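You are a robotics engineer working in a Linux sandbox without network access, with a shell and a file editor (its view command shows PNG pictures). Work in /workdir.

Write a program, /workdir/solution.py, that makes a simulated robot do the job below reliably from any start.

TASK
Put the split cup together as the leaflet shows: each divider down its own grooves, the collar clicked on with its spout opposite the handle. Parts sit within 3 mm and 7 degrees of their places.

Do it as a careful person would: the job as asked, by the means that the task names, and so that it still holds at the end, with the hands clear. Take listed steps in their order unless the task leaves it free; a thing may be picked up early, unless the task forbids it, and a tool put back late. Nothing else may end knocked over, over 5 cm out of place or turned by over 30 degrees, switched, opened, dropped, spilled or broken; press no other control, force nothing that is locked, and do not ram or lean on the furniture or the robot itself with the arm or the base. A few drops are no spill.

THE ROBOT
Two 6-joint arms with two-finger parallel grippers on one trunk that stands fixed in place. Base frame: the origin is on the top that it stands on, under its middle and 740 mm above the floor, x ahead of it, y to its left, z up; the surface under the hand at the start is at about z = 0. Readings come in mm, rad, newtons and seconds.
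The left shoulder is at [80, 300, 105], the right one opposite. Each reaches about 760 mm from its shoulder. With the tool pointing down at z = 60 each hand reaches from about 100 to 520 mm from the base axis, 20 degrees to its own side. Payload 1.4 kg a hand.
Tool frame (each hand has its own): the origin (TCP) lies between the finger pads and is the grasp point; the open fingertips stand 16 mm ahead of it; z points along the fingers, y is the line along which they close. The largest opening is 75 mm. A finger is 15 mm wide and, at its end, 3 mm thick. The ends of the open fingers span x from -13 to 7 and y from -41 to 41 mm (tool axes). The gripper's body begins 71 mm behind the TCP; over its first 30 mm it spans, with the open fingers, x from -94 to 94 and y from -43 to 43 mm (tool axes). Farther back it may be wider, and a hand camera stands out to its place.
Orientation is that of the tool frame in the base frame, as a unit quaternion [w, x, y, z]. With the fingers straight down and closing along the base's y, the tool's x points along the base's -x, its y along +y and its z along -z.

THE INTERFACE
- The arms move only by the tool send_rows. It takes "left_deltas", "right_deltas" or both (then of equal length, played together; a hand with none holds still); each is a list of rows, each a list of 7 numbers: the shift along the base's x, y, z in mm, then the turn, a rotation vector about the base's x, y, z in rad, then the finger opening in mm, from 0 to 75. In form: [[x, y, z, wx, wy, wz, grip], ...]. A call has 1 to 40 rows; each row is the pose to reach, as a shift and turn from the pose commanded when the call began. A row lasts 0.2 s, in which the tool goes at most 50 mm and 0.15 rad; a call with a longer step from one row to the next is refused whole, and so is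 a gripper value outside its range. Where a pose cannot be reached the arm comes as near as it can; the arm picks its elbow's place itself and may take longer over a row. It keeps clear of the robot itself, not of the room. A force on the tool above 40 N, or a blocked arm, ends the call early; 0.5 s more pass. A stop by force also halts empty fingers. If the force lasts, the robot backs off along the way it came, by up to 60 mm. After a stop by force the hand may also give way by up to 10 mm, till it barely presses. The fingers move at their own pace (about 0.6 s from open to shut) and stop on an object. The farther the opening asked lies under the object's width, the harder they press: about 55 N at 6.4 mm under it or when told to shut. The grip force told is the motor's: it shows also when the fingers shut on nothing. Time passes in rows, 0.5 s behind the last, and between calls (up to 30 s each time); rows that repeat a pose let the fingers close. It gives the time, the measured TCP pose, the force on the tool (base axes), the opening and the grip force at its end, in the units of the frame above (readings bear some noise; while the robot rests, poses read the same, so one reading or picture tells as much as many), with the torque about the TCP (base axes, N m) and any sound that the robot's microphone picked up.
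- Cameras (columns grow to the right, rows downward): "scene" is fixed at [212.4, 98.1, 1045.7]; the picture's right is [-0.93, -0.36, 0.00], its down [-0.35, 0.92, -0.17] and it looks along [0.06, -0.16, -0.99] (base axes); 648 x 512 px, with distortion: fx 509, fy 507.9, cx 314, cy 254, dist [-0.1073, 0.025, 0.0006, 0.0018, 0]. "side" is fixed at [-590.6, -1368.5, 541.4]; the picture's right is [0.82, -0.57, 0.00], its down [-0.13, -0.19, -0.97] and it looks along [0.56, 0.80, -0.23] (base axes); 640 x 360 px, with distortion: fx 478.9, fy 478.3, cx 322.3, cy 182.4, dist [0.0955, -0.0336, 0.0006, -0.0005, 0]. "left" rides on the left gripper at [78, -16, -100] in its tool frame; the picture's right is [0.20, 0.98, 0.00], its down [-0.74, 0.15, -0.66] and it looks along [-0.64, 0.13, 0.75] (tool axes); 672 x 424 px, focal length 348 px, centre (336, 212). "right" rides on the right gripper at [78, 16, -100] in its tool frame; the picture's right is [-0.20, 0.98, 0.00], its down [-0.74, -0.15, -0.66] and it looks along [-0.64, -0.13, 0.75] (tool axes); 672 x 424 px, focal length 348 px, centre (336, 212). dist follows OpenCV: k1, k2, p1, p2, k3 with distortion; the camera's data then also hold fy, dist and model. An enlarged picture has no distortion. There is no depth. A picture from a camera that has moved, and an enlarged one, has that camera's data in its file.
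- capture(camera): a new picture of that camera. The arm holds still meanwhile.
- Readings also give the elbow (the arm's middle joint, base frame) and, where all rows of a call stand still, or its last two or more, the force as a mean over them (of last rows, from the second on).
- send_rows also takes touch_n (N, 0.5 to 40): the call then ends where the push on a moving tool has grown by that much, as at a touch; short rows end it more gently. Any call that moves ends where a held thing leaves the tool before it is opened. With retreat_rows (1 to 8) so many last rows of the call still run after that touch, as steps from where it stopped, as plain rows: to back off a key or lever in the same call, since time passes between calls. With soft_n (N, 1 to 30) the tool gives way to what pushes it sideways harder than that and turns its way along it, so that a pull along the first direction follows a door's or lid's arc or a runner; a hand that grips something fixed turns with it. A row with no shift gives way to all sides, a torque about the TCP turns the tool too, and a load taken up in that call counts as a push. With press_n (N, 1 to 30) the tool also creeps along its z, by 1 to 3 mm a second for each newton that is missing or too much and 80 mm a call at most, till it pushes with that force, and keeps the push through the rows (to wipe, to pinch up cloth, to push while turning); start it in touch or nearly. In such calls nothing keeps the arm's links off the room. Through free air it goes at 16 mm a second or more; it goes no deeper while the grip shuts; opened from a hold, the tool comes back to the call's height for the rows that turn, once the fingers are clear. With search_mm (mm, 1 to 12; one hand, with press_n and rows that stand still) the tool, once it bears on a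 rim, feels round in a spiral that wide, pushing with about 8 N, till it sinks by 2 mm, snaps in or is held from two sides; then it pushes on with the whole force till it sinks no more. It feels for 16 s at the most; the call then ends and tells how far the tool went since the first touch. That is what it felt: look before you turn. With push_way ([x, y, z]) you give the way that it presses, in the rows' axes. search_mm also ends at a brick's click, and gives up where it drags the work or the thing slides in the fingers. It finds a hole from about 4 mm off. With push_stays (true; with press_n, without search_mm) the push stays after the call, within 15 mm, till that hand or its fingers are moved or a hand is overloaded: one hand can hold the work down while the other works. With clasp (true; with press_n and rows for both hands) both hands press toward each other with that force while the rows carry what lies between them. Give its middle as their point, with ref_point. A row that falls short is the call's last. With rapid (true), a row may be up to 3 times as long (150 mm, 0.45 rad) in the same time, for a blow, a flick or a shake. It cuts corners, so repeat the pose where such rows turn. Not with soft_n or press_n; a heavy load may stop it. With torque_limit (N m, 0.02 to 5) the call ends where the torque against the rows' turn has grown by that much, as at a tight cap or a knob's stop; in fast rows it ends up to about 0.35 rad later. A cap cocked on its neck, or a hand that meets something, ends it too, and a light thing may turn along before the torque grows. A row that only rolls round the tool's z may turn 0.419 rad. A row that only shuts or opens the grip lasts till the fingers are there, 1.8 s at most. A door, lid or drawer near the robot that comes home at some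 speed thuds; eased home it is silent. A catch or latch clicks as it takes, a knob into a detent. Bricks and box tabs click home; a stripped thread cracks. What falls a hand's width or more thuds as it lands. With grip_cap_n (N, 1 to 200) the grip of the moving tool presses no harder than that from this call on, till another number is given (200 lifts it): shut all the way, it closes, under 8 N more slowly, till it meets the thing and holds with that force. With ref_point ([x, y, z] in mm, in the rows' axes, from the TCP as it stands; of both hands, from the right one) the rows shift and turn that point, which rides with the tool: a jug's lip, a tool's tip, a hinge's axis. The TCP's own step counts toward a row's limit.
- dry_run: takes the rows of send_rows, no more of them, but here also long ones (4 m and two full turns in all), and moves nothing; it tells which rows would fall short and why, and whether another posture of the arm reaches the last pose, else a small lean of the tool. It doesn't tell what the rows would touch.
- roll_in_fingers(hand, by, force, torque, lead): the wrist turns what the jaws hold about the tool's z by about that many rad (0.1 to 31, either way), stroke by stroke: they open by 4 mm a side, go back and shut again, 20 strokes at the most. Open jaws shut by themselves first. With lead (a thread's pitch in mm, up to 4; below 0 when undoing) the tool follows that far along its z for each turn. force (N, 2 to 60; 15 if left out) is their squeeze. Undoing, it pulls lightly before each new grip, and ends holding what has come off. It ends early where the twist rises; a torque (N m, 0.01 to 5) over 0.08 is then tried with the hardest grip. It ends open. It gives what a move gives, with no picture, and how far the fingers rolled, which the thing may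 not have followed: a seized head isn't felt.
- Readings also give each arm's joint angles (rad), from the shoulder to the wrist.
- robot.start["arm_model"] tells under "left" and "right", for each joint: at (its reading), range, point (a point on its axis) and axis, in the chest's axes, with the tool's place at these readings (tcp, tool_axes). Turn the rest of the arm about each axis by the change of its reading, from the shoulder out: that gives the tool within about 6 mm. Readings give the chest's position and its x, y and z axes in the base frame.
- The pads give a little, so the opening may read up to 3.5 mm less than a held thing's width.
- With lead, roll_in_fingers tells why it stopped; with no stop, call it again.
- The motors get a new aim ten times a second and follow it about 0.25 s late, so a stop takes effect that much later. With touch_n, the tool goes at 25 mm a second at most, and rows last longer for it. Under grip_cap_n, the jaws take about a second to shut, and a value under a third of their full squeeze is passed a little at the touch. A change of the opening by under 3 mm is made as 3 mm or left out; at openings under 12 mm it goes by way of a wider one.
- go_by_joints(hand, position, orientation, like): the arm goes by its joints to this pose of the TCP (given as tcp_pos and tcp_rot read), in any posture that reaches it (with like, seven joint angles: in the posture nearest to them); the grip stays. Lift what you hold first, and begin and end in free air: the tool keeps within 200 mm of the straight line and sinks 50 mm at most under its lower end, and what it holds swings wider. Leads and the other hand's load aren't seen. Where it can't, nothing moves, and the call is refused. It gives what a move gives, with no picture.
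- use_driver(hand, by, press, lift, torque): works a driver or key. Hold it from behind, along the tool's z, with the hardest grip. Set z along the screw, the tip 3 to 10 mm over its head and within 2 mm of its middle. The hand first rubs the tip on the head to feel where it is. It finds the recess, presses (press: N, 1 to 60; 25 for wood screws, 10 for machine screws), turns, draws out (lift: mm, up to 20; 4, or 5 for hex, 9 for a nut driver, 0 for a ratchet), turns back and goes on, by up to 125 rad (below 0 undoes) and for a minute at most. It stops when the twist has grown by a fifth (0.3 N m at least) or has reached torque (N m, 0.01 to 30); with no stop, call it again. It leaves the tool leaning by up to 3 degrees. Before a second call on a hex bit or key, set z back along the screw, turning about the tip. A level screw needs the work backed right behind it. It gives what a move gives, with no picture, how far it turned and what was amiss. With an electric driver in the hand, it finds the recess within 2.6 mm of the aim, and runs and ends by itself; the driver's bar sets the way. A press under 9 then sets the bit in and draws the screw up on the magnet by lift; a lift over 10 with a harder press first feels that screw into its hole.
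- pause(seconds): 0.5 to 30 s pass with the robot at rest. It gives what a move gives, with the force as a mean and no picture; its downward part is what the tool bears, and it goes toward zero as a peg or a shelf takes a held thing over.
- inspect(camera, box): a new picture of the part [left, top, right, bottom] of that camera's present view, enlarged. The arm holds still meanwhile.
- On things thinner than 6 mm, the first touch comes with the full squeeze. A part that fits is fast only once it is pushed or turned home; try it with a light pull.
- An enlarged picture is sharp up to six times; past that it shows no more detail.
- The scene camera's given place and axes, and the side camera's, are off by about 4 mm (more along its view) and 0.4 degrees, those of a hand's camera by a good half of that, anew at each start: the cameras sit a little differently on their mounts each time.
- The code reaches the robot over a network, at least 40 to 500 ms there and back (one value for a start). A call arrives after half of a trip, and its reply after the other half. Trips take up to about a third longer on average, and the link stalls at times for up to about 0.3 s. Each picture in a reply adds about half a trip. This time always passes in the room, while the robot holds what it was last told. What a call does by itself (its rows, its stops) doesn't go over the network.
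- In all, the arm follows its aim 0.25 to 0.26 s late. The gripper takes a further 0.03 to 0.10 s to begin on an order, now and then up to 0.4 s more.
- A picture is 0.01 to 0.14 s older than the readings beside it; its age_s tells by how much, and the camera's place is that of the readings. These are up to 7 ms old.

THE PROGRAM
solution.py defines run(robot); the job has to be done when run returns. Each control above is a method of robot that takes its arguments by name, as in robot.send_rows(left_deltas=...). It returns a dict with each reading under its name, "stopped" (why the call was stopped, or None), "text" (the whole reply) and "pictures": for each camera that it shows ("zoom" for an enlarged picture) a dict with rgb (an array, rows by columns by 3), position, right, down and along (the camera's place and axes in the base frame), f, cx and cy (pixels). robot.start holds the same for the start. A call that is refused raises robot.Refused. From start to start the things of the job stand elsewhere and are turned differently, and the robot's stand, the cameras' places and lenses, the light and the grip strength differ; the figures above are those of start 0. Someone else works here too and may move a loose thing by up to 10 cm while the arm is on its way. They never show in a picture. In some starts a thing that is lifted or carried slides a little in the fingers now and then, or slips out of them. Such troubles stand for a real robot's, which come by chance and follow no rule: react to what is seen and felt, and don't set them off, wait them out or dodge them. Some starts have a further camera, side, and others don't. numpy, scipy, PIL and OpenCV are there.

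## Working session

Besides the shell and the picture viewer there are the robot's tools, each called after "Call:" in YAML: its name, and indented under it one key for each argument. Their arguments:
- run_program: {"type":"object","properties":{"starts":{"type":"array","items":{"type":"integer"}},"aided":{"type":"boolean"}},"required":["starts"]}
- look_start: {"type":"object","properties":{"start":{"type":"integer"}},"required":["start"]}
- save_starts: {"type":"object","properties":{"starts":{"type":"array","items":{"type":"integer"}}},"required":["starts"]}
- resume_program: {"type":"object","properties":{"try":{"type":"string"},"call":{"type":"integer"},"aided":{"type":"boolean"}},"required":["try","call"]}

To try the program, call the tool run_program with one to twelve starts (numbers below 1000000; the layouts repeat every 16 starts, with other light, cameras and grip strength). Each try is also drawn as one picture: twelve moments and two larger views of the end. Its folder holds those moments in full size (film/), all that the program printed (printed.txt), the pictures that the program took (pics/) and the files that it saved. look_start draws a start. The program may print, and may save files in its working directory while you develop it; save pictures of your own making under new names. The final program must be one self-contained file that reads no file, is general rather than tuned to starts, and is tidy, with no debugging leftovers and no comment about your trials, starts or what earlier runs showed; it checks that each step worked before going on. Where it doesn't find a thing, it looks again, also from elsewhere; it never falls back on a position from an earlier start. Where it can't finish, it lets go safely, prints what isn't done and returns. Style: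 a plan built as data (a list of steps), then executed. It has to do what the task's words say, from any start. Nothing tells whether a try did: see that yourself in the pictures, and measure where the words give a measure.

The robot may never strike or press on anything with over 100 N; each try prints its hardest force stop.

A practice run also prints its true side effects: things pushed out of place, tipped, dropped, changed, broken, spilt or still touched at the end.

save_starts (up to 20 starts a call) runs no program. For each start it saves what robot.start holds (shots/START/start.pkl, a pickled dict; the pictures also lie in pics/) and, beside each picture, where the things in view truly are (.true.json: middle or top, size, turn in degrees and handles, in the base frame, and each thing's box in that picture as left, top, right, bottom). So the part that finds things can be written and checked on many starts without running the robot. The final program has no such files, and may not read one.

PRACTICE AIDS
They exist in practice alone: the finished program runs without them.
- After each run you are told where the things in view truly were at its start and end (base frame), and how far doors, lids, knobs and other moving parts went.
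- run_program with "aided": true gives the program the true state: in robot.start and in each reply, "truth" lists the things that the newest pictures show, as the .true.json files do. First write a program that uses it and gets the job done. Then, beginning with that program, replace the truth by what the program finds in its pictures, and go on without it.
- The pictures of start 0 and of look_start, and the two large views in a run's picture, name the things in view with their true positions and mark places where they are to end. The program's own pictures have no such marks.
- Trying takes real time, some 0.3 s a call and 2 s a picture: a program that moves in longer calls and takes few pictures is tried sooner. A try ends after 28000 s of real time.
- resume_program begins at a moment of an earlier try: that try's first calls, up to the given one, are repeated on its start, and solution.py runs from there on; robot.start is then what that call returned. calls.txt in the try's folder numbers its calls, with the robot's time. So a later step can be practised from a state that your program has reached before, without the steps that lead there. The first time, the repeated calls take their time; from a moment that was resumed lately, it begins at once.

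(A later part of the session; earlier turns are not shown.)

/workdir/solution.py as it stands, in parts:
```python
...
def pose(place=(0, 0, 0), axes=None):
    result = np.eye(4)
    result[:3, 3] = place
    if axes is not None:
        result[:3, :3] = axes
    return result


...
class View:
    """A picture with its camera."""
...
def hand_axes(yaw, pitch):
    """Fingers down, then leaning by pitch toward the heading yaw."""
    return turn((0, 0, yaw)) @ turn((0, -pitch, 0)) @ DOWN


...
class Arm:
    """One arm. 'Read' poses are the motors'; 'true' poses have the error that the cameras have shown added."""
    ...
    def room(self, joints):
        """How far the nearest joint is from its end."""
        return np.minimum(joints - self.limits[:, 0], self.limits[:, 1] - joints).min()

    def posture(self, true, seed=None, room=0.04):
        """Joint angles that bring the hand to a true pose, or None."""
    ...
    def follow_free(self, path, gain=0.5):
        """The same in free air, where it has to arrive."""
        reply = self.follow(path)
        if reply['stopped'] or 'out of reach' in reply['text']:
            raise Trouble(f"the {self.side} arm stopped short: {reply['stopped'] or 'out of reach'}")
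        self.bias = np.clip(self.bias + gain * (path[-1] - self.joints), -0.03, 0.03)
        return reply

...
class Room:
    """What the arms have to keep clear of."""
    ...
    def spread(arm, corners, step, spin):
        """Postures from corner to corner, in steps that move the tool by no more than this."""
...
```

```bash
cd /workdir; cat src/c_view.py src/d_parts.py
```

```text
# ---------------------------------------------------------------- pictures and fitting


class View:
    """A picture with its camera."""

    def __init__(self, picture):
        self.rgb = np.ascontiguousarray(picture['rgb'])
        axes = np.array([picture['right'], picture['down'], picture['along']], float).T
        self.frame = pose(picture['position'], Rotation.from_matrix(axes).as_matrix())
        self.focal = np.array([picture['f'], picture.get('fy', picture['f'])])
        self.centre = np.array([picture['cx'], picture['cy']]) - PIXEL_MIDDLE
        self.dist = np.array(picture.get('dist', np.zeros(5)), float)
        self.size = np.array(self.rgb.shape[1::-1])
        self.tones = cv2.GaussianBlur(np.sqrt(self.rgb.astype(np.float32) + 4) * 16, (0, 0), 0.8)

    @property
    def eye(self):
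        return self.frame[:3, 3]

    def project(self, points):
        local = apply(inv(self.frame), points)
        flat = local[..., :2] / np.maximum(local[..., 2:], 1.0)
        if self.dist.any():
            k1, k2, p1, p2, k3 = self.dist
            x, y = flat[..., 0], flat[..., 1]
            r2 = np.minimum(x * x + y * y, 1.2)
            gain = 1 + r2 * (k1 + r2 * (k2 + r2 * k3))
            flat = np.stack([x * gain + 2 * p1 * x * y + p2 * (r2 + 2 * x * x),
                             y * gain + p1 * (r2 + 2 * y * y) + 2 * p2 * x * y], axis=-1)
        return flat * self.focal + self.centre

    def on_level(self, pixels, z):
        """Where the rays through these pixels meet the height z."""
        flat = (np.asarray(pixels, float).reshape(-1, 2) - self.centre) / self.focal
        flat = cv2.undistortPoints(flat[:, None], np.eye(3), self.dist)[:, 0]
        rays = np.c_[flat, np.ones(len(flat))] @ self.frame[:3, :3].T
        return self.eye + rays * ((z - self.eye[2]) / rays[:, 2:])

    def within(self, pixels, margin=0):
        return ((pixels >= margin) & (pixels <= self.size - 1 - margin)).all(axis=-1)

    def scale(self, point):
        """Pixels to a millimetre at that point."""
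        return self.focal[0] / max((point - self.eye) @ self.frame[:3, 2], 1.0)


PIXEL_MIDDLE = 0.5


def sample(image, pixels):
    pixels = pixels.astype(np.float32)
    return cv2.remap(image, pixels[..., 0], pixels[..., 1], cv2.INTER_LINEAR, borderMode=cv2.BORDER_REPLICATE)


def outline(view, shape, frame, covers=()):
    """The edge points of a shape that the view shows: their indices, pixels and normals in the picture."""
    points = apply(frame, shape.points)
    pixels = view.project(points)
    ways = view.project(points + shape.ways @ frame[:3, :3].T * 0.1) - pixels
    lengthwise = np.linalg.norm(ways, axis=1) > 0.025 * view.scale(apply(frame, shape.middle))
    seen = np.flatnonzero(view.within(pixels, 3) & lengthwise)
    for solid, place, margin in [(shape.solid, frame, -0.08), *covers]:
        if len(seen):
            seen = seen[~solid.hides(apply(inv(place), points[seen]), apply(inv(place), view.eye), margin)]
    ways = unit(ways[seen])
    return seen, pixels[seen], np.c_[-ways[:, 1], ways[:, 0]]


def edges_across(view, pixels, normals, reach):
    """Offsets and strengths of the steps in colour along each normal."""
    offsets = np.arange(-reach - 2, reach + 3, dtype=np.float32)
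    along = np.c_[normals[:, 1], -normals[:, 0]]
    lines = pixels[:, None] + offsets[None, :, None] * normals[:, None]
    profile = np.mean([sample(view.tones, lines + k * along[:, None]) for k in (-3, -1.5, 0, 1.5, 3)], axis=0)
    slope = np.linalg.norm(profile[:, 2:] - profile[:, :-2], axis=2) / 2
    before, here, after = slope[:, :-2], slope[:, 1:-1], slope[:, 2:]
    peak = (here > before) & (here >= after)
    fine = 0.5 * (before - after) / np.minimum(before - 2 * here + after, -1e-6)
    strength = np.where(peak, here ** 2 / (here ** 2 + EDGE_CONTRAST ** 2), 0)
    return offsets[2:-2] + np.where(peak, fine, 0), strength ** 2


EDGE_CONTRAST = 3.0


def fit(views, shape, frame, spread, covers=(), blur=(2.0, 1.0, 0.5, 0.3), prior=None):
    """Moves a shape onto the edges in the views. Spread is how far it may lie from the prior pose: along
    x, y, z in mm and about them in rad. Blur is the stages' tolerance in mm. Gives the pose and the share
    of its edges that were found."""
    prior = frame if prior is None else prior
    stiffness = np.diag(1 / np.square(spread))
    share = 0.0
    for width in blur:
        found = []
        for view in views:
            seen, pixels, normals = outline(view, shape, frame, covers)
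            if len(seen) > 8:
                sigma = max(width * view.scale(apply(frame, shape.middle)), 0.7)
                offsets, strength = edges_across(view, pixels, normals, int(3 * sigma + 2))
                found.append((view, shape.points[seen], pixels, normals, sigma, offsets, strength))
        if not found:
            return frame, 0.0
        for _ in range(8):
            middle = apply(frame, shape.middle)
            pull = np.r_[apply(prior, shape.middle) - middle, gap(frame, prior)[1]]
            matrix, vector, shares = stiffness.copy(), stiffness @ pull, []
            for view, local, pixels, normals, sigma, offsets, strength in found:
                points = apply(frame, local)
                now = view.project(points)
                misses = offsets - ((now - pixels) * normals).sum(axis=1)[:, None]
                weights = strength * np.exp(-0.5 * (misses / sigma) ** 2)
                total = weights.sum(axis=1)
                trust = total / (total + 0.1)
                miss = (weights * misses).sum(axis=1) / np.maximum(total, 1e-9)
                rates = np.stack([((view.project(points + 0.01 * axis) - now) * normals).sum(axis=1) * 100
                                  for axis in np.eye(3)], axis=1)
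                rates = np.c_[rates, np.cross(points - middle, rates)]
                weighted = rates * (trust / (2 * sigma ** 2))[:, None]
                matrix += weighted.T @ rates
                vector += weighted.T @ miss
                shares.append(trust)
            step = np.linalg.solve(matrix, vector)
            frame = pose(middle + step[:3], turn(step[3:])) @ pose(-middle) @ frame
            share = np.concatenate(shares).mean()
    return frame, share


BEARINGS = 12


def edge_maps(view, shrink, slack):
    """For each bearing of a normal, how much each spot of the shrunk picture looks like such an edge."""
    tones = cv2.resize(view.tones, None, fx=1 / shrink, fy=1 / shrink, interpolation=cv2.INTER_AREA)
    dx, dy = (cv2.Sobel(tones, cv2.CV_32F, *order) / 8 for order in ((1, 0), (0, 1)))
    xx, xy, yy = (cv2.GaussianBlur((a * b).sum(axis=2), (0, 0), 0.7) for a, b in ((dx, dx), (dx, dy), (dy, dy)))
    power, bearing = np.hypot(xx - yy, 2 * xy), np.arctan2(2 * xy, xx - yy)
    strength = power / (power + EDGE_CONTRAST ** 2)
    maps = [strength * np.cos(bearing - 2 * np.pi * k / BEARINGS).clip(0) ** 3 for k in range(BEARINGS)]
    maps = [cv2.GaussianBlur(m, (0, 0), slack) for m in maps]
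    return [m - 0.7 * cv2.GaussianBlur(m, (0, 0), 4 * slack + 3) for m in maps]


def search(view, shape, frames, reach, covers=(), grain=1.5, best=4):
    """Slides each guess over the picture by up to reach mm. Gives the best as (score, guess, from, to),
    the last two being the pixels of the shape's middle."""
    scale = view.scale(apply(frames[0], shape.middle))
    shrink = max(1.0, scale * grain / 1.5)
    span = int(reach * scale / shrink) + 1
    maps = [np.pad(m, span + 1) for m in edge_maps(view, shrink, max(0.8, 0.6 * grain * scale / shrink))]
    results = []
    for frame in frames:
        _, pixels, normals = outline(view, shape, frame, covers)
        if len(pixels) < 20:
            continue
        every = len(pixels) // 500 + 1
        spots = np.round((pixels[::every] + 0.5) / shrink - 0.5).astype(int) + 1
        bins = np.round(np.arctan2(normals[::every, 1], normals[::every, 0]) / np.pi * BEARINGS).astype(int) % BEARINGS
        weights = np.bincount(bins, minlength=BEARINGS).clip(3) ** -0.5
        score = np.zeros((2 * span + 1, 2 * span + 1), np.float32)
        for (u, v), k in zip(spots, bins):
            score += weights[k] * maps[k][v:v + 2 * span + 1, u:u + 2 * span + 1]
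        score /= weights[bins].sum()
        start = view.project(apply(frame, shape.middle))
        for _ in range(2):
            v, u = np.unravel_index(score.argmax(), score.shape)
            results.append((float(score[v, u]), frame, start, start + (np.array([u, v]) - span) * shrink))
            cv2.circle(score, (int(u), int(v)), 4, -1, -1)
    return sorted(results, key=lambda result: -result[0])[:best]


def swung(view, frame, start, end):
    """The pose turned about the camera so that what showed at one pixel shows at the other."""
    a, b = (unit(view.on_level(pixel, view.eye[2] - 1)[0] - view.eye) for pixel in (start, end))
    return pose(view.eye, turn(np.cross(a, b))) @ pose(-view.eye) @ frame


def rolled(view, frame, middle, angle):
    return pose(view.eye, turn(unit(middle - view.eye) * angle)) @ pose(-view.eye) @ frame


# ---------------------------------------------------------------- the parts, each in its own frame
# Origins lie at the foot. In the finished cup all x axes point from the handle to the spout.

GROOVE_PITCH = 17.0
RIM = 95.0


def both_sides(pieces, axis=1):
    return [side for piece in pieces for side in (piece, mirrored(piece, axis))]


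def cup_shape():
    ribs = []
    for groove, end in ((0, 44.2), (1, 40.65), (-1, 40.65), (2, 29.4), (-2, 29.4)):
        for side in (-1, 1):
            wall = np.sqrt(51.4 ** 2 - (groove * GROOVE_PITCH + side * 3.25) ** 2)
            profile = ((2, 5.2), (4.5, 5.2), (2, 87.3), (4.5, 91.3))
            ribs.append(np.array([(x, groove * GROOVE_PITCH + side * y, z) for x in (end, wall) for y, z in profile]))
    neck = np.vstack([box((-52, -58.2), (-3.5, 3.5), (20, 90.1)), box((-52, -58.2), (-1, 1), (94.8,))])
    head = np.vstack([box((-58.1, -62.2), (-8, 8), (20, 74.2)), box((-59, -61.2), (-4, 4), (82,))])
    stop = box((-52, -68.1), (-12, 12), (14.9, 19.9))
    return Shape([*both_sides(ribs, 0), neck, head, stop],
                 [circle(53.1, RIM), circle(50, RIM), circle(53.1, 2)], spacing=3.0)


def plate(corners, thickness):
    return np.array([(side * x, y, z) for x, z in corners for side in (-1, 1) for y in (-thickness / 2, thickness / 2)])


def divider_shape(half):
    return Shape([plate(((half - 3, 0), (half, 4), (half, 84)), 2.9),
                  plate(((15, 84), (15, 105), (14.1, 107.1), (12, 108)), 2.9)], spacing=1.5)


def rack_shape():
    bounds = [-100, *[slot + side * 2.1 for slot in RACK_SLOTS for side in (-1, 1)], 100]
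    blocks = [box((-59.6, 59.6), bounds[k:k + 2], (8, 26.8)) for k in range(0, len(bounds), 2)]
    return Shape([box((-59.6, 59.6), (-100, 100), (0, 8)), *blocks], spacing=3.0)


def handle_shape():
    channel = both_sides([box((19.9, 28), (8.9, 12), (0, 61.9)), box((25.3, 28), (4.2, 8.9), (0, 61.9))])
    bars = [box((-14.1, 16), (-8.7, 8.7), zs) for zs in ((0.3, 9), (52, 60.7))]
    return Shape([box((16, 19.9), (-12, 12), (0, 61.9)), *channel, *bars,
                  box((-27.5, -14.1), (-8.7, 8.7), (0.3, 60.7))], spacing=1.5)


def collar_shape():
    wall = box((44.3, 71.9), (20, 23), (14, 27.9))
    nose = np.vstack([box((71.9,), (20, 23), (14, 27.9)), box((90,), (8.9, 12), (14, 18))])
    floor = np.array([(x, side * y, z) for x, y in ((50, 23), (71.9, 23), (90, 12)) for side in (-1, 1) for z in (11, 14)])
    profile = ((3, 14), (5.5, 14), (3, 24.8), (5.5, 27.9), (4.8, 27.9))
    ribs = [np.array([(62 + side * x, y, z) for y in (16.5, 20) for x, z in profile]) for side in (-1, 1)]
    top = circle(58, 14)
    lines = [top[5:34], top[39:68], circle(58, 0), circle(45, 14), circle(45, 11)]
    fillers = ring_pieces(45.1, 57.9, (11, 14)) + ring_pieces(54, 57.9, (0, 11))
    return Shape([floor, box((-67, -55), (-12, 12), (11, 14)), *both_sides([wall, nose, *ribs])], lines, fillers)


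def comb_shape():
    return Shape([box((-2.5, 2.5), (-19.5, 19.5), (0, 32))], spacing=1.0)


def holder_shape():
    return Shape([box((-16.2, 16.2), (-25.2, 25.2), (0, 8)), *both_sides([box((3.2, 16.2), (-25.2, 25.2), (8, 19.2))], 0)],
                 spacing=1.5)


def hand_solid(opening):
    """Fingers and body in the tool frame."""
    tip, kink, root = box((-7, 7), (0, 3), (16,)), box((-18, 8), (0, 7.5), (-8,)), box((-55, 8), (0, 25), (-57,))
    finger = [np.vstack([tip, kink]), np.vstack([kink, root]), box((-55, 10), (0, 25), (-57, -72))]
    return Solid([*both_sides([piece + (0, opening / 2, 0) for piece in finger]),
                  box((-50, 30), (-60, 60), (-62, -100))])


RACK_SLOTS = (-84, -42, 0, 42, 84)
CUP, RACK, HANDLE, COLLAR = cup_shape(), rack_shape(), handle_shape(), collar_shape()
COMB, HOLDER = comb_shape(), holder_shape()
DIVIDERS = {'purple': divider_shape(49), 'teal': divider_shape(45.5), 'pink': divider_shape(34.5)}
```

```bash
cd /workdir; cat src/e_arm.py src/f_room.py; cat tools/dev.py exp/e5.py
```

```text
# ---------------------------------------------------------------- the arms

JOINTS = [0, 1, 3, 4, 5, 6]
FRICTION_LAG = np.array([5, 9, 10, 7, 6, 7]) * 1e-3
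OPEN = 75.0
DOWN = np.diag([-1.0, 1.0, -1.0])


class Trouble(Exception):
    """A step did not work."""


class Dropped(Trouble):
    """The hand has lost what it held."""


def hand_axes(yaw, pitch):
    """Fingers down, then leaning by pitch toward the heading yaw."""
    return turn((0, 0, yaw)) @ turn((0, -pitch, 0)) @ DOWN


def between(first, second, count):
    shift, spin = gap(first, second)
    return [moved(first, shift * k / count, spin * k / count) for k in range(1, count + 1)]


class Arm:
    """One arm. 'Read' poses are the motors'; 'true' poses have the error that the cameras have shown added."""

    def __init__(self, robot, side):
        self.robot, self.side = robot, side
        start = robot.start
        model, chest = start['arm_model'][side], np.array(start['chest position'])
        self.zero = np.array(model['at'])[JOINTS]
        self.limits = np.array(model['range'])[JOINTS]
        self.pivots = np.array(model['point'])[JOINTS] + chest
        self.axes = unit(np.array(model['axis'])[JOINTS])
        self.zero_tool = pose(model['tcp'] + chest, Rotation.from_matrix(np.array(model['tool_axes']).T).as_matrix())
        self.base = self.pivots[0, :2]
        self.joints = self.zero
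        self.note(start)
        self.aim = self.read
        self.mount = inv(self.read) @ View(start['pictures'][side]).frame
        self.opening = self.width
        self.load = np.zeros((0, 3))
        self.lag, self.bias = np.zeros(6), np.zeros(6)
        self.error = np.zeros(15)
        self.doubt = np.diag(np.square([0.02, 0.02, 0.02, 0.05, 0.03, 0.03, 3, 3, 3, 12, 12, 8, 0.01, 0.01, 0.01]))
        self.learned_at = self.read

    # -- kinematics

    def links(self, joints):
        """How each link has moved from the model's posture, for a list of postures."""
        joints = np.atleast_2d(joints)
        chain, result = np.tile(np.eye(4), (len(joints), 1, 1)), []
        for k in range(6):
            cross = np.cross(np.eye(3), self.axes[k])
            angle = (joints[:, k] - self.zero[k])[:, None, None]
            step = np.tile(np.eye(4), (len(joints), 1, 1))
            step[:, :3, :3] += np.sin(angle) * cross + (1 - np.cos(angle)) * (cross @ cross)
            step[:, :3, 3] = self.pivots[k] - step[:, :3, :3] @ self.pivots[k]
            chain = chain @ step
            result.append(chain)
        return np.stack(result, axis=1)

    def tools(self, joints):
        return self.links(joints)[:, -1] @ self.zero_tool

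    def rates(self, joints):
        """The tool's pose and its Jacobian."""
        links = self.links(joints)[0]
        tool = links[-1] @ self.zero_tool
        axes = np.einsum('kij,kj->ki', links[:, :3, :3], self.axes)
        pivots = np.einsum('kij,kj->ki', links[:, :3, :3], self.pivots) + links[:, :3, 3]
        return tool, np.vstack([np.cross(axes, tool[:3, 3] - pivots).T, axes.T])

    def solve(self, read, seed=None):
        """Joint angles for a read pose, or None."""
        if seed is None:
            ways = [tool[:2, 3] - self.base - 100 * tool[:2, 2] for tool in (read, self.zero_tool)]
            swing = np.arctan2(*ways[0][::-1]) - np.arctan2(*ways[1][::-1])
            seed = np.array([self.zero[0] + wrap(swing) * np.sign(self.axes[0, 2]), 0.3, 1.4, 1.2, 1.57, 0])
        joints, weights = np.array(seed, float), np.array([1, 1, 1, 200, 200, 200])
        for _ in range(30):
            tool, jacobian = self.rates(joints)
            miss, jacobian = np.concatenate(gap(tool, read)) * weights, jacobian * weights[:, None]
            if np.abs(miss).max() < 0.02:
                return joints
            step = np.linalg.solve(jacobian.T @ jacobian + 50 * np.eye(6), jacobian.T @ miss)
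            joints += step * min(1, 0.6 / np.abs(step).max())
        return None

    def room(self, joints):
        """How far the nearest joint is from its end."""
        return np.minimum(joints - self.limits[:, 0], self.limits[:, 1] - joints).min()

    def posture(self, true, seed=None, room=0.04):
        """Joint angles that bring the hand to a true pose, or None."""
        joints = self.solve(true, seed) if seed is None else seed
        for _ in range(2):
            if joints is not None:
                offset = self.error_rates(joints) @ self.error
                joints = self.solve(moved(true, -offset[:3], -offset[3:]), joints)
        return joints if joints is not None and self.room(joints) >= room else None

    # -- the error of the readings

    def error_rates(self, joints):
        tool, jacobian = self.rates(joints)
        return np.hstack([jacobian, np.vstack([tool[:3, :3], np.zeros((3, 3))]), np.eye(6)])

    def made_true(self, read):
        offset = self.error_rates(self.joints) @ self.error
        return moved(read, offset[:3], offset[3:])

    @property
    def true(self):
        return self.made_true(self.read)

    def learn(self, read, true):
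        """Takes in that the hand, read at one pose, was seen to be at another."""
        shift, spin = gap(self.learned_at, read)
        way = min(np.linalg.norm(shift) / 200 + np.linalg.norm(spin), 1.5)
        self.doubt[9:, 9:] += np.diag(np.square([1.5] * 3 + [0.005] * 3)) * (0.1 + way)
        rates = self.error_rates(self.joints)
        noise = np.diag(np.square([0.4] * 3 + [0.003] * 3))
        gain = self.doubt @ rates.T @ np.linalg.inv(rates @ self.doubt @ rates.T + noise)
        self.error += gain @ (np.concatenate(gap(read, true)) - rates @ self.error)
        self.doubt -= gain @ rates @ self.doubt
        self.learned_at = read

    # -- the room that the arm takes

    def balls(self, joints, opening=None):
        """Centres, for each posture, and radii of balls that cover the arm, the hand and its load."""
        links = self.links(joints)
        ends = np.einsum('nkij,kj->nki', links[..., :3, :3], self.pivots) + links[..., :3, 3]
        centres = [ends[:, k] + (ends[:, k + 1] - ends[:, k]) * share
                   for k, shares in ((1, (0.4, 0.7)), (2, (0, 0.25, 0.5, 0.75)), (3, (0, 1)), (4, (1,))) for share in shares]
        half = (self.opening if opening is None else opening) / 2
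        finger = [(0, half + 1, 11, 7), (-3, half + 3, -3, 11), (-8, half + 6, -20, 15), (-8, half + 10, -42, 18),
                  (-35, half + 10, -50, 22), (0, 28, -78, 30), (-28, 28, -78, 28)]
        camera = self.mount[:3, 3]
        hand = np.array([*finger, *mirrored(finger, 1), (0, 0, -115, 40), (*camera, 20), (45, camera[1] / 2, -112, 15)])
        local = np.vstack([hand[:, :3], self.load])
        offset = self.error_rates(np.atleast_2d(joints)[-1]) @ self.error
        tools = links[:, -1] @ self.zero_tool
        held = local @ (turn(offset[3:]) @ tools[:, :3, :3]).transpose(0, 2, 1) + tools[:, None, :3, 3] + offset[:3]
        radii = np.r_[[45, 45, 55, 50, 50, 50, 48, 42, 40], hand[:, 3], np.zeros(len(self.load))]
        return np.concatenate([np.stack(centres, axis=1), held], axis=1), radii

    # -- moving

    def note(self, reply):
        w, x, y, z = reply[self.side + '_tcp_rot']
        self.read = pose(reply[self.side + '_tcp_pos'], Rotation.from_quat([x, y, z, w]).as_matrix())
        joints = np.array(reply[self.side + '_joint angles'])[JOINTS]
        exact = self.solve(self.read, joints)
        self.joints = joints if exact is None else exact
        self.width = reply[self.side + '_width']
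        self.force = np.array(reply[self.side + '_force'])

    def rows(self, aims):
        return {self.side + '_deltas': [[*map(float, np.concatenate(gap(self.aim, aim))), float(self.opening)]
                                        for aim in aims]}

    def send(self, aims, **limits):
        """Plays commanded poses. Gives the last reply."""
        steps = []
        for aim in aims:
            last = steps[-1] if steps else self.aim
            shift, spin = gap(last, aim)
            steps += between(last, aim, int(max(np.linalg.norm(shift) / 48, np.linalg.norm(spin) / 0.145)) + 1)
        for first in range(0, len(steps), 40):
            chunk = steps[first:first + 40]
            reply = self.robot.send_rows(**self.rows(chunk), **limits)
            self.note(reply)
            self.aim = chunk[-1]
            if reply['stopped'] or 'out of reach' in reply['text']:
                self.aim, self.lag, self.bias = self.read, np.zeros(6), np.zeros(6)
                break
        if len(self.load) and self.width < 0.5:
            raise Dropped('the fingers are empty')
        return reply

    def follow(self, path, **limits):
        """Runs through postures, leading each joint by what its friction holds it back."""
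        aims, last = [], self.joints
        for joints in path:
            self.lag = np.clip(self.lag + 6 * (joints - last), -FRICTION_LAG, FRICTION_LAG)
            aims.append(joints + self.lag + self.bias)
            last = joints
        return self.send(self.tools(np.array(aims)), **limits)

    def follow_free(self, path, gain=0.5):
        """The same in free air, where it has to arrive."""
        reply = self.follow(path)
        if reply['stopped'] or 'out of reach' in reply['text']:
            raise Trouble(f"the {self.side} arm stopped short: {reply['stopped'] or 'out of reach'}")
        self.bias = np.clip(self.bias + gain * (path[-1] - self.joints), -0.03, 0.03)
        return reply

    def line(self, goal, step):
        """Postures along the straight way to a true pose."""
        shift, spin = gap(self.true, goal)
        count = int(max(np.linalg.norm(shift) / step, np.linalg.norm(spin) / 0.1)) + 1
        path = [self.joints]
        for waypoint in between(self.true, goal, count):
            path.append(self.posture(waypoint, path[-1], room=0.015))
            if path[-1] is None:
                raise Trouble(f'the {self.side} arm cannot reach there')
        return path[1:]

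    def glide(self, goal, step=10.0):
        return self.follow_free(self.line(goal, step), gain=0.3)

    def ease(self, goal, back, point=(0, 0, 0), within=0.5, tries=4):
        """Brings a point of the tool exactly to its place. The hand backs off and comes in the same way
        each time, so that friction repeats and can be aimed off for."""
        end = self.posture(goal, self.joints, room=0.015)
        start = self.posture(moved(goal, back), self.joints, room=0.0)
        if end is None or start is None:
            raise Trouble(f'the {self.side} arm cannot reach there')
        run_up = np.copysign(np.maximum(np.abs(start - end), 1.5 * FRICTION_LAG), start - end)
        for _ in range(tries):
            self.follow_free([end + share * run_up for share in (1, 1, 0.6, 0.3, 0)], gain=0.9)
            miss = np.linalg.norm(apply(self.true, point) - apply(goal, point))
            if miss < within:
                break
        return miss

    def grip(self, opening):
        self.opening = opening
        self.send([self.aim])


# ---------------------------------------------------------------- keeping clear


def post(radius, top):
    return np.vstack([circle(radius, z, 12)[:-1] for z in (-50, top)])


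class Room:
    """What the arms have to keep clear of."""

    def __init__(self, arms):
        self.arms = arms
        self.fixed = [post(35, 700), post(58, 80), *[post(50, 130) + (*arm.base, 0) for arm in arms]]
        self.things = {}
        self.random = np.random.default_rng(0)

    def solid(self, without=()):
        return Solid([*self.fixed, *[piece for name, piece in self.things.items() if name not in without]])

    def clearance(self, arm, path, solid, opening=None, other=None):
        """For each ball of the arm, its least distance from the table, the things and the other arm."""
        centres, radii = arm.balls(path, opening)
        distance = np.minimum(solid.distance(centres.reshape(-1, 3)).reshape(centres.shape[:2]), centres[..., 2])
        distance[:, 0] = np.inf
        partner = self.arms[arm is self.arms[0]]
        others, sizes = partner.balls(partner.joints if other is None else other)
        apart = np.linalg.norm(centres[:, :, None] - others.reshape(-1, 3), axis=3) - np.tile(sizes, len(others))
        return (np.minimum(distance, apart.min(axis=2) - ARM_GAP) - radii).min(axis=0)

    @staticmethod
    def spread(arm, corners, step, spin):
        """Postures from corner to corner, in steps that move the tool by no more than this."""
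        path = []
        for a, b in zip(corners, corners[1:]):
            tools = arm.tools(np.linspace(a, b, 9))
            shift = np.linalg.norm(np.diff(tools[:, :3, 3], axis=0), axis=1).max() * 8
            angle = max(np.linalg.norm(gap(*pair)[1]) for pair in zip(tools, tools[1:])) * 8
            path += list(np.linspace(a, b, int(max(shift / step, angle / spin)) + 2)[1:])
        return path

    def route(self, arm, end, margin=18.0):
        """Corners of a clear way to a posture: straight, or by way of one or two others."""
        solid, start = self.solid(), arm.joints
        at_ends = self.clearance(arm, np.array([start, end]), solid)
        needed = np.minimum(margin, at_ends - 2)
        yield_order = [[]]
        for count, size in ((1, 0.15), (2, 0.15), (1, 0.35), (2, 0.3), (2, 0.55)):
            shares = np.sort(self.random.uniform(0, 1, (120, count, 1)), axis=1)
            vias = start + shares * (end - start) + self.random.normal(0, size, (120, count, 6)) * (1, 1, 1, 1, 0.4, 0.3)
            vias = np.clip(vias, arm.limits[:, 0] + 0.05, arm.limits[:, 1] - 0.05)
            yield_order += sorted(vias, key=lambda via: np.linalg.norm(np.diff([start, *via, end], axis=0), axis=1).sum())
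        for vias in yield_order:
            corners = [start, *vias, end]
            path = np.vstack([np.linspace(a, b, int(np.abs(b - a).max() / 0.03) + 2) for a, b in zip(corners, corners[1:])])
            if all((self.clearance(arm, part, solid) >= needed).all() for part in (path[::6], path)):
                yield corners

    def travel(self, arm, end):
        """Takes the arm to a posture along a clear way."""
        if end is None:
            raise Trouble(f'the {arm.side} arm cannot reach there')
        pace = 0.6 if len(arm.load) else 1.0
        for _, corners in zip(range(8), self.route(arm, end)):
            path = []
            for pair in zip(corners, corners[1:]):
                path += [*self.spread(arm, pair, 36 * pace, 0.12 * pace), pair[1]]
            sketch = arm.tools(np.array(path[::-1][::len(path) // 38 + 1][::-1]))
            if 'short' not in arm.robot.dry_run(**arm.rows(sketch))['text']:
                arm.follow_free(path[:-1])
                return
        raise Trouble(f'there is no clear way for the {arm.side} arm')


ARM_GAP = 20.0

import glob,json,pickle,os,time
for f in sorted(glob.glob('/workdir/src/[a-f]_*.py')): exec(compile(open(f).read(),f,'exec'))
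np.set_printoptions(precision=2,suppress=True,linewidth=200)
def loadpic(f):
    f=f[:-4] if f.endswith('.png') else f
    d=json.load(open(f+'.json')); d['rgb']=cv2.imread(f+'.png')[:,:,::-1].copy(); return d
def V(f): return View(loadpic(f))
def draw(view,items,s=1,crop=None,covers=(),gamma=1):
    im=view.rgb[:,:,::-1].copy()
    if gamma!=1: im=(255*(im/255.)**gamma).astype(np.uint8)
    im=cv2.resize(im,None,fx=s,fy=s,interpolation=cv2.INTER_CUBIC)
    cols=[(0,255,255),(255,0,255),(0,255,0),(255,255,0),(0,0,255)]
    for k,(sh,T) in enumerate(items):
        _,px,n=outline(view,sh,T,covers)
        for p,m in zip((px+.5)*s-.5,n):
            t=np.array([m[1],-m[0]])*1.2
            cv2.line(im,tuple(((p-t)*16).astype(int)),tuple(((p+t)*16).astype(int)),cols[k%5],1,cv2.LINE_AA,4)
    if crop is not None: im=im[int(crop[1]*s):int(crop[3]*s),int(crop[0]*s):int(crop[2]*s)]
    return im
def grid(ims,out,cols=2):
    h=max(i.shape[0] for i in ims);w=max(i.shape[1] for i in ims);r=(len(ims)+cols-1)//cols
    M=np.zeros((h*r,w*cols,3),np.uint8)
    for k,i in enumerate(ims): M[k//cols*h:k//cols*h+i.shape[0],k%cols*w:k%cols*w+i.shape[1]]=i
    cv2.imwrite(out,M)
def show(T): return f"{T[:3,3]} yaw {np.degrees(yaw_of(T)):.2f} tilt {np.degrees([T[0,2],T[1,2]])}"
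def locate(view,shape,T,reach=30,rolls=(-6,-3,0,3,6),spread=(10,10,10,.06,.06,.06),covers=()):
    m=apply(T,shape.middle)
    res=search(view,shape,[rolled(view,T,m,np.radians(a)) for a in rolls],reach,covers)
    out=[fit([view],shape,swung(view,f,a,b),spread,covers) for s,f,a,b in res]
    return max(out,key=lambda o:o[1])
def shapefit(build,P,free,groups,blur=(1,.5,.3,.2),spacing=2.0,covers=lambda g:(),psig=1.0,fixpose=False):
    """build(P)->(pieces,lines,fillers); groups: list of [views,T]"""
    P=dict(P);P0=dict(P)
    for width in blur:
        pcs,lines,fil=build(P); sh=Shape(pcs,lines,fil,spacing)
        def verts(Q):
            a,b,_=build(Q); return np.vstack([*a,*b])
        V0=verts(P); E=[];o=0
        for pc in pcs:
            pc=np.asarray(pc,float)
            for e in hull_edges(pc): E.append([o+np.abs(pc-x).sum(1).argmin() for x in e])
            o+=len(pc)
        for l in lines:
            E+=[[o+k,o+k+1] for k in range(len(l)-1)];o+=len(l)
        E=np.array(E);A=V0[E[:,0]];D=V0[E[:,1]]-A
        t=(((sh.points[:,None]-A)*D).sum(2)/np.maximum((D*D).sum(1),1e-9)).clip(0,1)
        k=np.linalg.norm(A+t[...,None]*D-sh.points[:,None],axis=2).argmin(1);t=t[np.arange(len(k)),k][:,None]
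        dV=np.array([(verts({**P,n:P[n]+.01})-V0)*100 for n in free]); dP=dV[:,E[k,0]]*(1-t)+dV[:,E[k,1]]*t
        F=[]
        for gi,g in enumerate(groups):
            for v in g[0]:
                seen,px,n=outline(v,sh,g[1],covers(g))
                if len(seen)<8: continue
                sg=max(width*v.scale(apply(g[1],sh.middle)),.7); F.append((gi,v,seen,px,n,sg,*edges_across(v,px,n,int(3*sg+2))))
        x=np.zeros(len(free));N=len(free)+6*len(groups)
        for it in range(10):
            H=np.eye(N)*1e-2;b=np.zeros(N);H[:len(free),:len(free)]+=np.eye(len(free))/psig**2
            b[:len(free)]=(np.array([P0[n]-P[n] for n in free])-x)/psig**2;sc=[]
            pts=sh.points+np.tensordot(x,dP,1)
            for gi,v,seen,px,n,sg,off,st in F:
                T=groups[gi][1];X=apply(T,pts[seen]);now=v.project(X);m=apply(T,sh.middle)
                ms=off-((now-px)*n).sum(1)[:,None];w=st*np.exp(-.5*(ms/sg)**2);tot=w.sum(1);tr=tot/(tot+.1);miss=(w*ms).sum(1)/np.maximum(tot,1e-9)
                r=np.stack([((v.project(X+.01*a)-now)*n).sum(1)*100 for a in np.eye(3)],1)
                J=np.zeros((len(seen),N));J[:,:len(free)]=((dP[:,seen]@T[:3,:3].T)*r).sum(2).T
                J[:,len(free)+6*gi:len(free)+6*gi+6]=np.c_[r,np.cross(X-m,r)]
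                W=J*(tr/(2*sg*sg))[:,None];H+=W.T@J;b+=W.T@miss;sc.append(tr.mean())
            for gi,g in enumerate(groups):
                if len(g)>2 and g[2] is not None:
                    i=len(free)+6*gi;H[i:i+6,i:i+6]+=np.diag(1/np.square(g[2]))*30
            s=np.linalg.solve(H,b);x+=s[:len(free)]
            for gi,g in enumerate(groups):
                d=s[len(free)+6*gi:][:6];m=apply(g[1],sh.middle);g[1]=pose(m+d[:3],turn(d[3:]))@pose(-m)@g[1]
        for n,d in zip(free,x):P[n]+=d
    sd=np.sqrt(np.diag(np.linalg.inv(H)))
    print(' '.join(f"{n}={P[n]:.2f}({s:.2f})" for n,s in zip(free,sd)));print(np.array(sc))
    return P
def ray(v,px):
    f=(np.array(px,float)-v.centre)/v.focal; return v.eye,unit(v.frame[:3,:3]@np.r_[f,1])
def tri(rays):
    A=sum(np.eye(3)-np.outer(d,d) for o,d in rays);b=sum((np.eye(3)-np.outer(d,d))@o for o,d in rays)
    p=np.linalg.solve(A,b);return p,np.array([np.linalg.norm(np.cross(p-o,d)) for o,d in rays])
def tcp(r,h):
    q=r[h+'_tcp_rot'];return pose(r[h+'_tcp_pos'],Rotation.from_quat([*q[1:],q[0]]).as_matrix())
def onplane(v,px,T,axis,val):
    o,d=ray(v,px);o=apply(inv(T),o);d=T[:3,:3].T@d;return o+d*(val-o[axis])/d[axis]
import pickle
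np.set_printoptions(precision=2,suppress=True,linewidth=200)
def parked(arm,heading,reach=190,z=215):
    return arm.posture(pose((*(arm.base+reach*np.array([np.cos(heading),np.sin(heading)])),z),hand_axes(heading,np.radians(25))))
def run(robot):
    arms=[Arm(robot,s) for s in('left','right')];room=Room(arms)
    r=robot.dry_run(left_deltas=[[0,0,10,0,0,0,75]]);print(r)
    r=robot.dry_run(left_deltas=[[0,0,10,0,0,0,75],[0,0,200,0,0,0,75]]);print(r)
    for arm,hd in zip(arms,(30,-75)):
        h=np.arctan2(*(arm.read[:2,3]-arm.base)[::-1])
        for hh in(h,np.radians(hd)):
            q=parked(arm,hh);print(q)
            path=room.spread(arm,[arm.joints,q],36,.12);arm.follow_free(path);print(((q-arm.joints)*1000).round(),(arm.bias*1000).round(),gap(arm.read,arm.tools(q)[0])[0])
    robot.capture(camera='scene')
    q=parked(arms[1],np.radians(60));arms[1].follow_free(room.spread(arms[1],[arms[1].joints,q],36,.12))
    robot.capture(camera='scene')
    if robot.start['left_tcp_pos'][0]>390:
        a=arms[1]
        for k in range(4):
            g=pose((250+k,-200+k,170),hand_axes(.8,.4))
            if k==0: a.follow_free(room.spread(a,[a.joints,a.posture(g)],36,.12))
            print([round(a.ease(g,(0,0,10),(0,0,60),tries=1),2) for i in range(4)])
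```

View /workdir/start0/pics/000_scene.png

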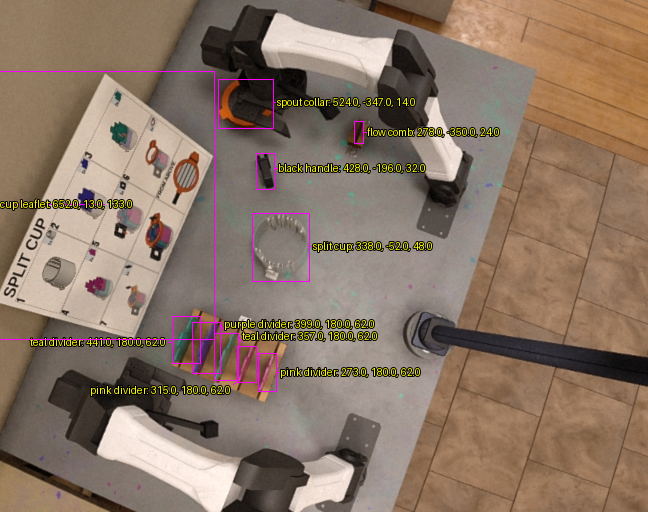

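```bash
cd /workdir; ls runs runs/007_start1 runs/007_start1/pics; cat shots/0/pics/000_scene.true.json | head -c 2500; echo; cat tools/mont.py
```

```text
runs:
001_start0
003_start4
004_start4
005_start0
006_start0
006_start16
007_start1
007_start8

runs/007_start1:
calls.txt
film
film.png
pics
printed.txt
solution.py

runs/007_start1/pics:
000_left.json
000_left.png
000_right.json
000_right.png
000_scene.json
000_scene.png
000_side.json
000_side.png
008_scene.json
008_scene.png
010_scene.json
010_scene.png
{"time_s": 0.0, "things": [{"name": "purple divider", "centre": [399.0, 180.0, 62.0], "size": [98.0, 3.0, 108.0], "yaw": -90.0, "tilt": 2, "foot_top_z": [8.0, 116.0], "box": [192, 322, 220, 373]}, {"name": "teal divider", "centre": [357.0, 180.0, 62.0], "size": [91.0, 3.0, 108.0], "yaw": -90.0, "tilt": 2, "foot_top_z": [8.0, 116.0], "box": [214, 333, 238, 380]}, {"name": "teal divider", "centre": [441.0, 180.0, 62.0], "size": [91.0, 3.0, 108.0], "yaw": -90.0, "tilt": 2, "foot_top_z": [8.0, 116.0], "box": [172, 316, 200, 363]}, {"name": "pink divider", "centre": [273.0, 180.0, 62.0], "size": [69.0, 3.0, 108.0], "yaw": -90.0, "tilt": 2, "foot_top_z": [8.0, 116.0], "box": [258, 353, 276, 391]}, {"name": "pink divider", "centre": [315.0, 180.0, 62.0], "size": [69.0, 3.0, 108.0], "yaw": -90.0, "tilt": 2, "foot_top_z": [8.0, 116.0], "box": [237, 346, 256, 382]}, {"name": "black handle", "centre": [428.0, -196.0, 32.0], "size": [56.0, 24.0, 63.0], "yaw": -55.0, "tilt": 0, "foot_top_z": [0.0, 63.0], "box": [256, 153, 274, 189]}, {"name": "flow comb", "centre": [278.0, -350.0, 24.0], "size": [5.0, 39.0, 32.0], "yaw": 0.0, "tilt": 0, "foot_top_z": [8.0, 40.0], "box": [354, 121, 363, 143]}, {"name": "spout collar", "centre": [524.0, -347.0, 14.0], "size": [158.0, 116.0, 28.0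], "yaw": -130.0, "tilt": 0, "foot_top_z": [0.0, 28.0], "box": [218, 79, 273, 128]}, {"name": "split cup", "centre": [338.0, -52.0, 48.0], "size": [121.0, 106.0, 95.0], "yaw": -90.0, "tilt": 0, "foot_top_z": [0.0, 95.0], "box": [252, 213, 309, 281]}, {"name": "cup leaflet", "centre": [652.0, 13.0, 133.0], "size": [420.0, 193.0, 265.0], "yaw": -90.0, "tilt": 0, "foot_top_z": [0.0, 265.0], "box": [-5, 71, 214, 339]}]}
import sys
from PIL import Image, ImageDraw
def mont(files,out,cols=2,scale=1.0,rot=0,labels=True):
    ims=[Image.open(f).convert('RGB') for f in files]
    if rot: ims=[i.rotate(rot,expand=True,resample=Image.BICUBIC) for i in ims]
    if scale!=1: ims=[i.resize((int(i.width*scale),int(i.height*scale)),Image.LANCZOS) for i in ims]
    w=max(i.width for i in ims);h=max(i.height for i in ims)
    rows=(len(ims)+cols-1)//cols
    M=Image.new('RGB',(w*cols,h*rows))
    for k,i in enumerate(ims):
        if labels: ImageDraw.Draw(i).text((3,3),'/'.join(files[k].split('/')[-3::2]),fill=(255,255,0))
        M.paste(i,((k%cols)*w,(k//cols)*h))
    M.save(out)
if __name__=='__main__':
    out=sys.argv[1];cols=int(sys.argv[2]);scale=float(sys.argv[3])
    mont(sys.argv[4:],out,cols,scale)
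```

```bash
cd /workdir; for f in $(ls runs/*/pics/*zoom*.json | head -60 | awk 'NR%8==1'); do python3 -c "
import json,cv2,sys
d=json.load(open('$f'));im=cv2.imread('$f'[:-5]+'.png');print('$f',im.shape,{k:d[k] for k in d if k not in('right','down')})"; done; cat runs/007_start1/calls.txt | head -20; cat exp/base.py | head -60
```

```text
runs/001_start0/pics/001_zoom.json (513, 648, 3) {'position': [212.4, 98.1, 1045.7], 'along': [0.0601, -0.1558, -0.986], 'f': 850.3, 'cx': 598.7, 'cy': 344.9, 'age_s': 0.063}
runs/001_start0/pics/009_zoom.json (513, 648, 3) {'position': [212.4, 98.1, 1045.7], 'along': [0.0601, -0.1558, -0.986], 'f': 1806.4, 'cx': 538.0, 'cy': 705.6, 'age_s': 0.059}
runs/003_start4/pics/004_zoom.json (513, 648, 3) {'position': [62.0, 14.3, 1028.2], 'along': [0.1801, -0.0861, -0.9799], 'f': 4189.2, 'cx': 1725.0, 'cy': 1056.8, 'age_s': 0.031}
runs/004_start4/pics/009_zoom.json (424, 672, 3) {'position': [321.7, -144.9, 243.0], 'along': [0.1251, 0.7075, -0.6955], 'f': 965.6, 'cx': 419.3, 'cy': 588.7, 'age_s': 0.036}
runs/004_start4/pics/035_zoom.json (424, 672, 3) {'position': [270.2, 108.4, 217.5], 'along': [0.4072, -0.7219, -0.5594], 'f': 1602.5, 'cx': 273.8, 'cy': 631.4, 'age_s': 0.02}
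runs/004_start4/pics/060_zoom.json (424, 672, 3) {'position': [363.1, -351.1, 170.8], 'along': [0.6444, -0.1332, -0.753], 'f': 957.6, 'cx': 388.3, 'cy': 583.9, 'age_s': 0.035}
runs/005_start0/pics/013_zoom.json (424, 672, 3) {'position': [332.6, -262.0, 201.3], 'along': [0.6081, 0.2637, -0.7488], 'f': 846.6, 'cx': 241.0, 'cy': 319.1, 'age_s': 0.04}
runs/005_start0/pics/039_zoom.json (424, 672, 3) {'position': [215.7, 274.7, 226.0], 'along': [0.6739, -0.4832, -0.559], 'f': 550.1, 'cx': 318.6, 'cy': 311.7, 'age_s': 0.034}
1 0.1 s dry_run
2 0.1 s dry_run
3 1.7 s send_rows
4 3.7 s send_rows
5 6.1 s send_rows
6 7.3 s send_rows
7 7.3 s capture
8 11.9 s send_rows
9 12.0 s capture
import numpy as np, pickle, time, cv2
from scipy.spatial.transform import Rotation as Rot
np.set_printoptions(precision=2,suppress=True,linewidth=200)
def Rq(q): return Rot.from_quat([q[1],q[2],q[3],q[0]]).as_matrix()
def rv(R): return Rot.from_matrix(R).as_rotvec()
def Rv(v): return Rot.from_rotvec(v).as_matrix()
DOWN=np.diag([-1.,1,-1])
def tool(yaw,pitch=0):
    return Rv([0,0,np.radians(yaw)])@Rv([0,-np.radians(pitch),0])@DOWN
class Bot:
    def __init__(s,robot):
        s.r=robot; s.last=robot.start; s.grip={h:robot.start[h+'_width'] for h in('left','right')}; s.log=[]
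        s.keep('start',robot.start)
    def keep(s,tag,r):
        d={k:v for k,v in r.items() if k!='pictures'}
        d['tag']=tag; d['cams']={c:{k:v for k,v in p.items() if k!='rgb'} for c,p in r.get('pictures',{}).items()}
        s.log.append(d)
        if 'left_tcp_pos' in r or 'right_tcp_pos' in r: s.last={**s.last,**r}
        return r
    def save(s): pickle.dump(s.log,open('log.pkl','wb'))
    def pose(s,h): return np.array(s.last[h+'_tcp_pos']),Rq(s.last[h+'_tcp_rot'])
    def delta(s,h,d,w=(0,0,0),grip=None,step=35,hold=1,**kw):
        if grip is not None: s.grip[h]=grip
        d=np.array(d,float);w=np.array(w,float)
        n=int(max(1,np.ceil(np.linalg.norm(d)/step),np.ceil(np.linalg.norm(w)/0.12)))
        rows=[[*(d*k/n),*(w*k/n),s.grip[h]] for k in range(1,n+1)]
        rows+= [rows[-1]]*hold
        return s.keep('rows',s.r.send_rows(**{h+'_deltas':[[float(x) for x in r] for r in rows]},**kw))
    def go(s,h,p,R,grip=None,it=2,**kw):
        for i in range(it):
            p0,R0=s.pose(h)
            r=s.delta(h,np.array(p)-p0,rv(R@R0.T),grip,**kw)
            p0,R0=s.pose(h)
            print('go',h,np.array(p),'err',p0-p,np.degrees(rv(R0@R.T)),r['stopped'],'F',r[h+'_force'],list(r['pictures']))
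        return r
    def cap(s,c): return s.keep('cap',s.r.capture(camera=c))['pictures'][c]
    def zoom(s,c,box): return s.keep('zoom',s.r.inspect(camera=c,box=[int(b) for b in box]))['pictures']['zoom']
def proj(cam,P):
    d=np.array(P,float)-cam['position']
    x=d@cam['right'];y=d@cam['down'];z=d@cam['along']
    x=x/z;y=y/z
    if 'dist' in cam:
        k1,k2,p1,p2,k3=cam['dist'];r2=x*x+y*y;g=1+k1*r2+k2*r2*r2+k3*r2**3
        x,y=x*g+2*p1*x*y+p2*(r2+2*x*x),y*g+p1*(r2+2*y*y)+2*p2*x*y
    return np.stack([cam['f']*x+cam['cx'],cam.get('fy',cam['f'])*y+cam['cy']],-1)
def zoom_at(b,c,cam,P,half):
    u,v=proj(cam,P); z=(np.array(P)-cam['position'])@cam['along']; h=half*cam['f']/z
    H,W=cam['rgb'].shape[:2]
    w=h*W/H
    return b.zoom(c,[max(0,u-w),max(0,v-h),min(W,u+w),min(H,v+h)])
```

```bash
cd /workdir; python3 tools/mont.py v/a.png 2 0.8 runs/007_start1/pics/008_scene.png runs/007_start1/pics/010_scene.png runs/007_start8/pics/008_scene.png runs/007_start8/pics/010_scene.png
```

```text
(no output)
```

View /workdir/v/a.png

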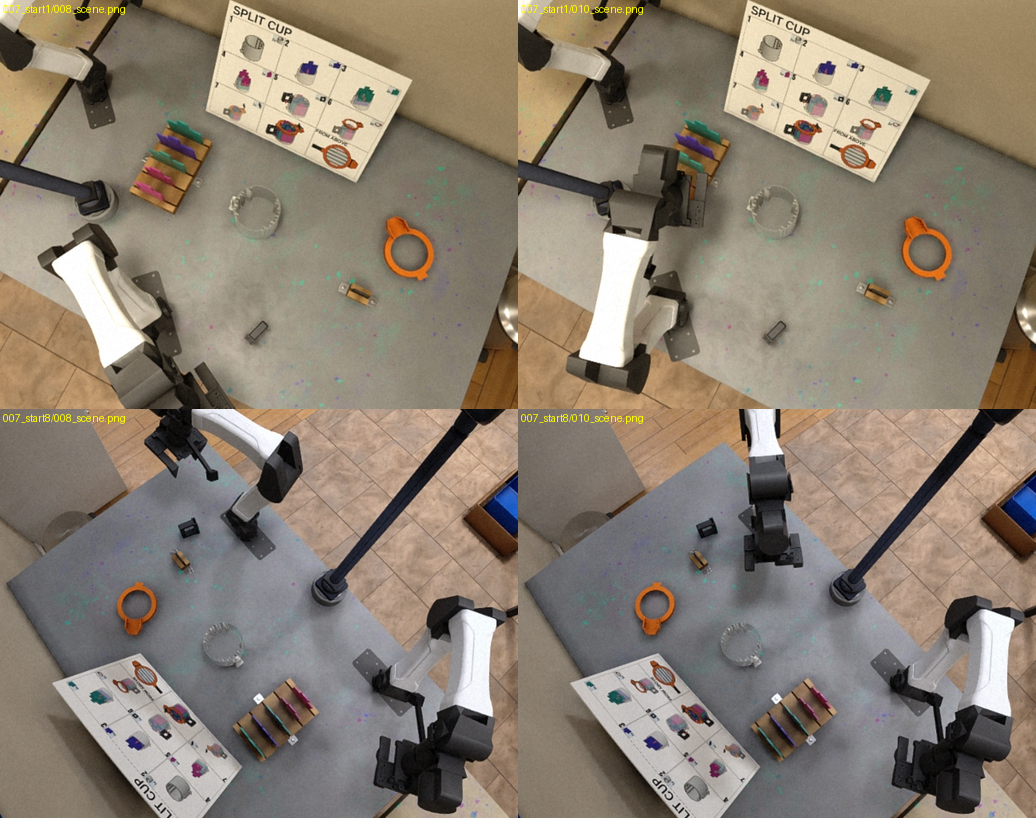

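```bash
cd /workdir; cat > exp/e6.py <<'EOF'
def parked(arm,heading,reach=190,z=215):
    return arm.posture(pose((*(arm.base+reach*np.array([np.cos(heading),np.sin(heading)])),z),hand_axes(heading,np.radians(25))))
def run(robot):
    arms=[Arm(robot,s) for s in('left','right')];room=Room(arms)
    for arm,hd in zip(arms,(45,-75)):
        h=np.arctan2(*(arm.read[:2,3]-arm.base)[::-1])
        qs=[arm.joints]+[parked(arm,hh) for hh in(h,np.radians(hd))]
        arm.follow_free(room.spread(arm,qs,36,.12))
    v=View(robot.capture(camera='scene')['pictures']['scene'])
    W,H=v.size
    for i in range(3):
        for j in range(3):
            robot.inspect(camera='scene',box=[int(i*W*.31),int(j*H*.31),int(i*W*.31+W*.38),int(j*H*.31+H*.38)])
EOF
cat src/[a-f]_*.py exp/e6.py > solution.py
```

```text
(no output)
```

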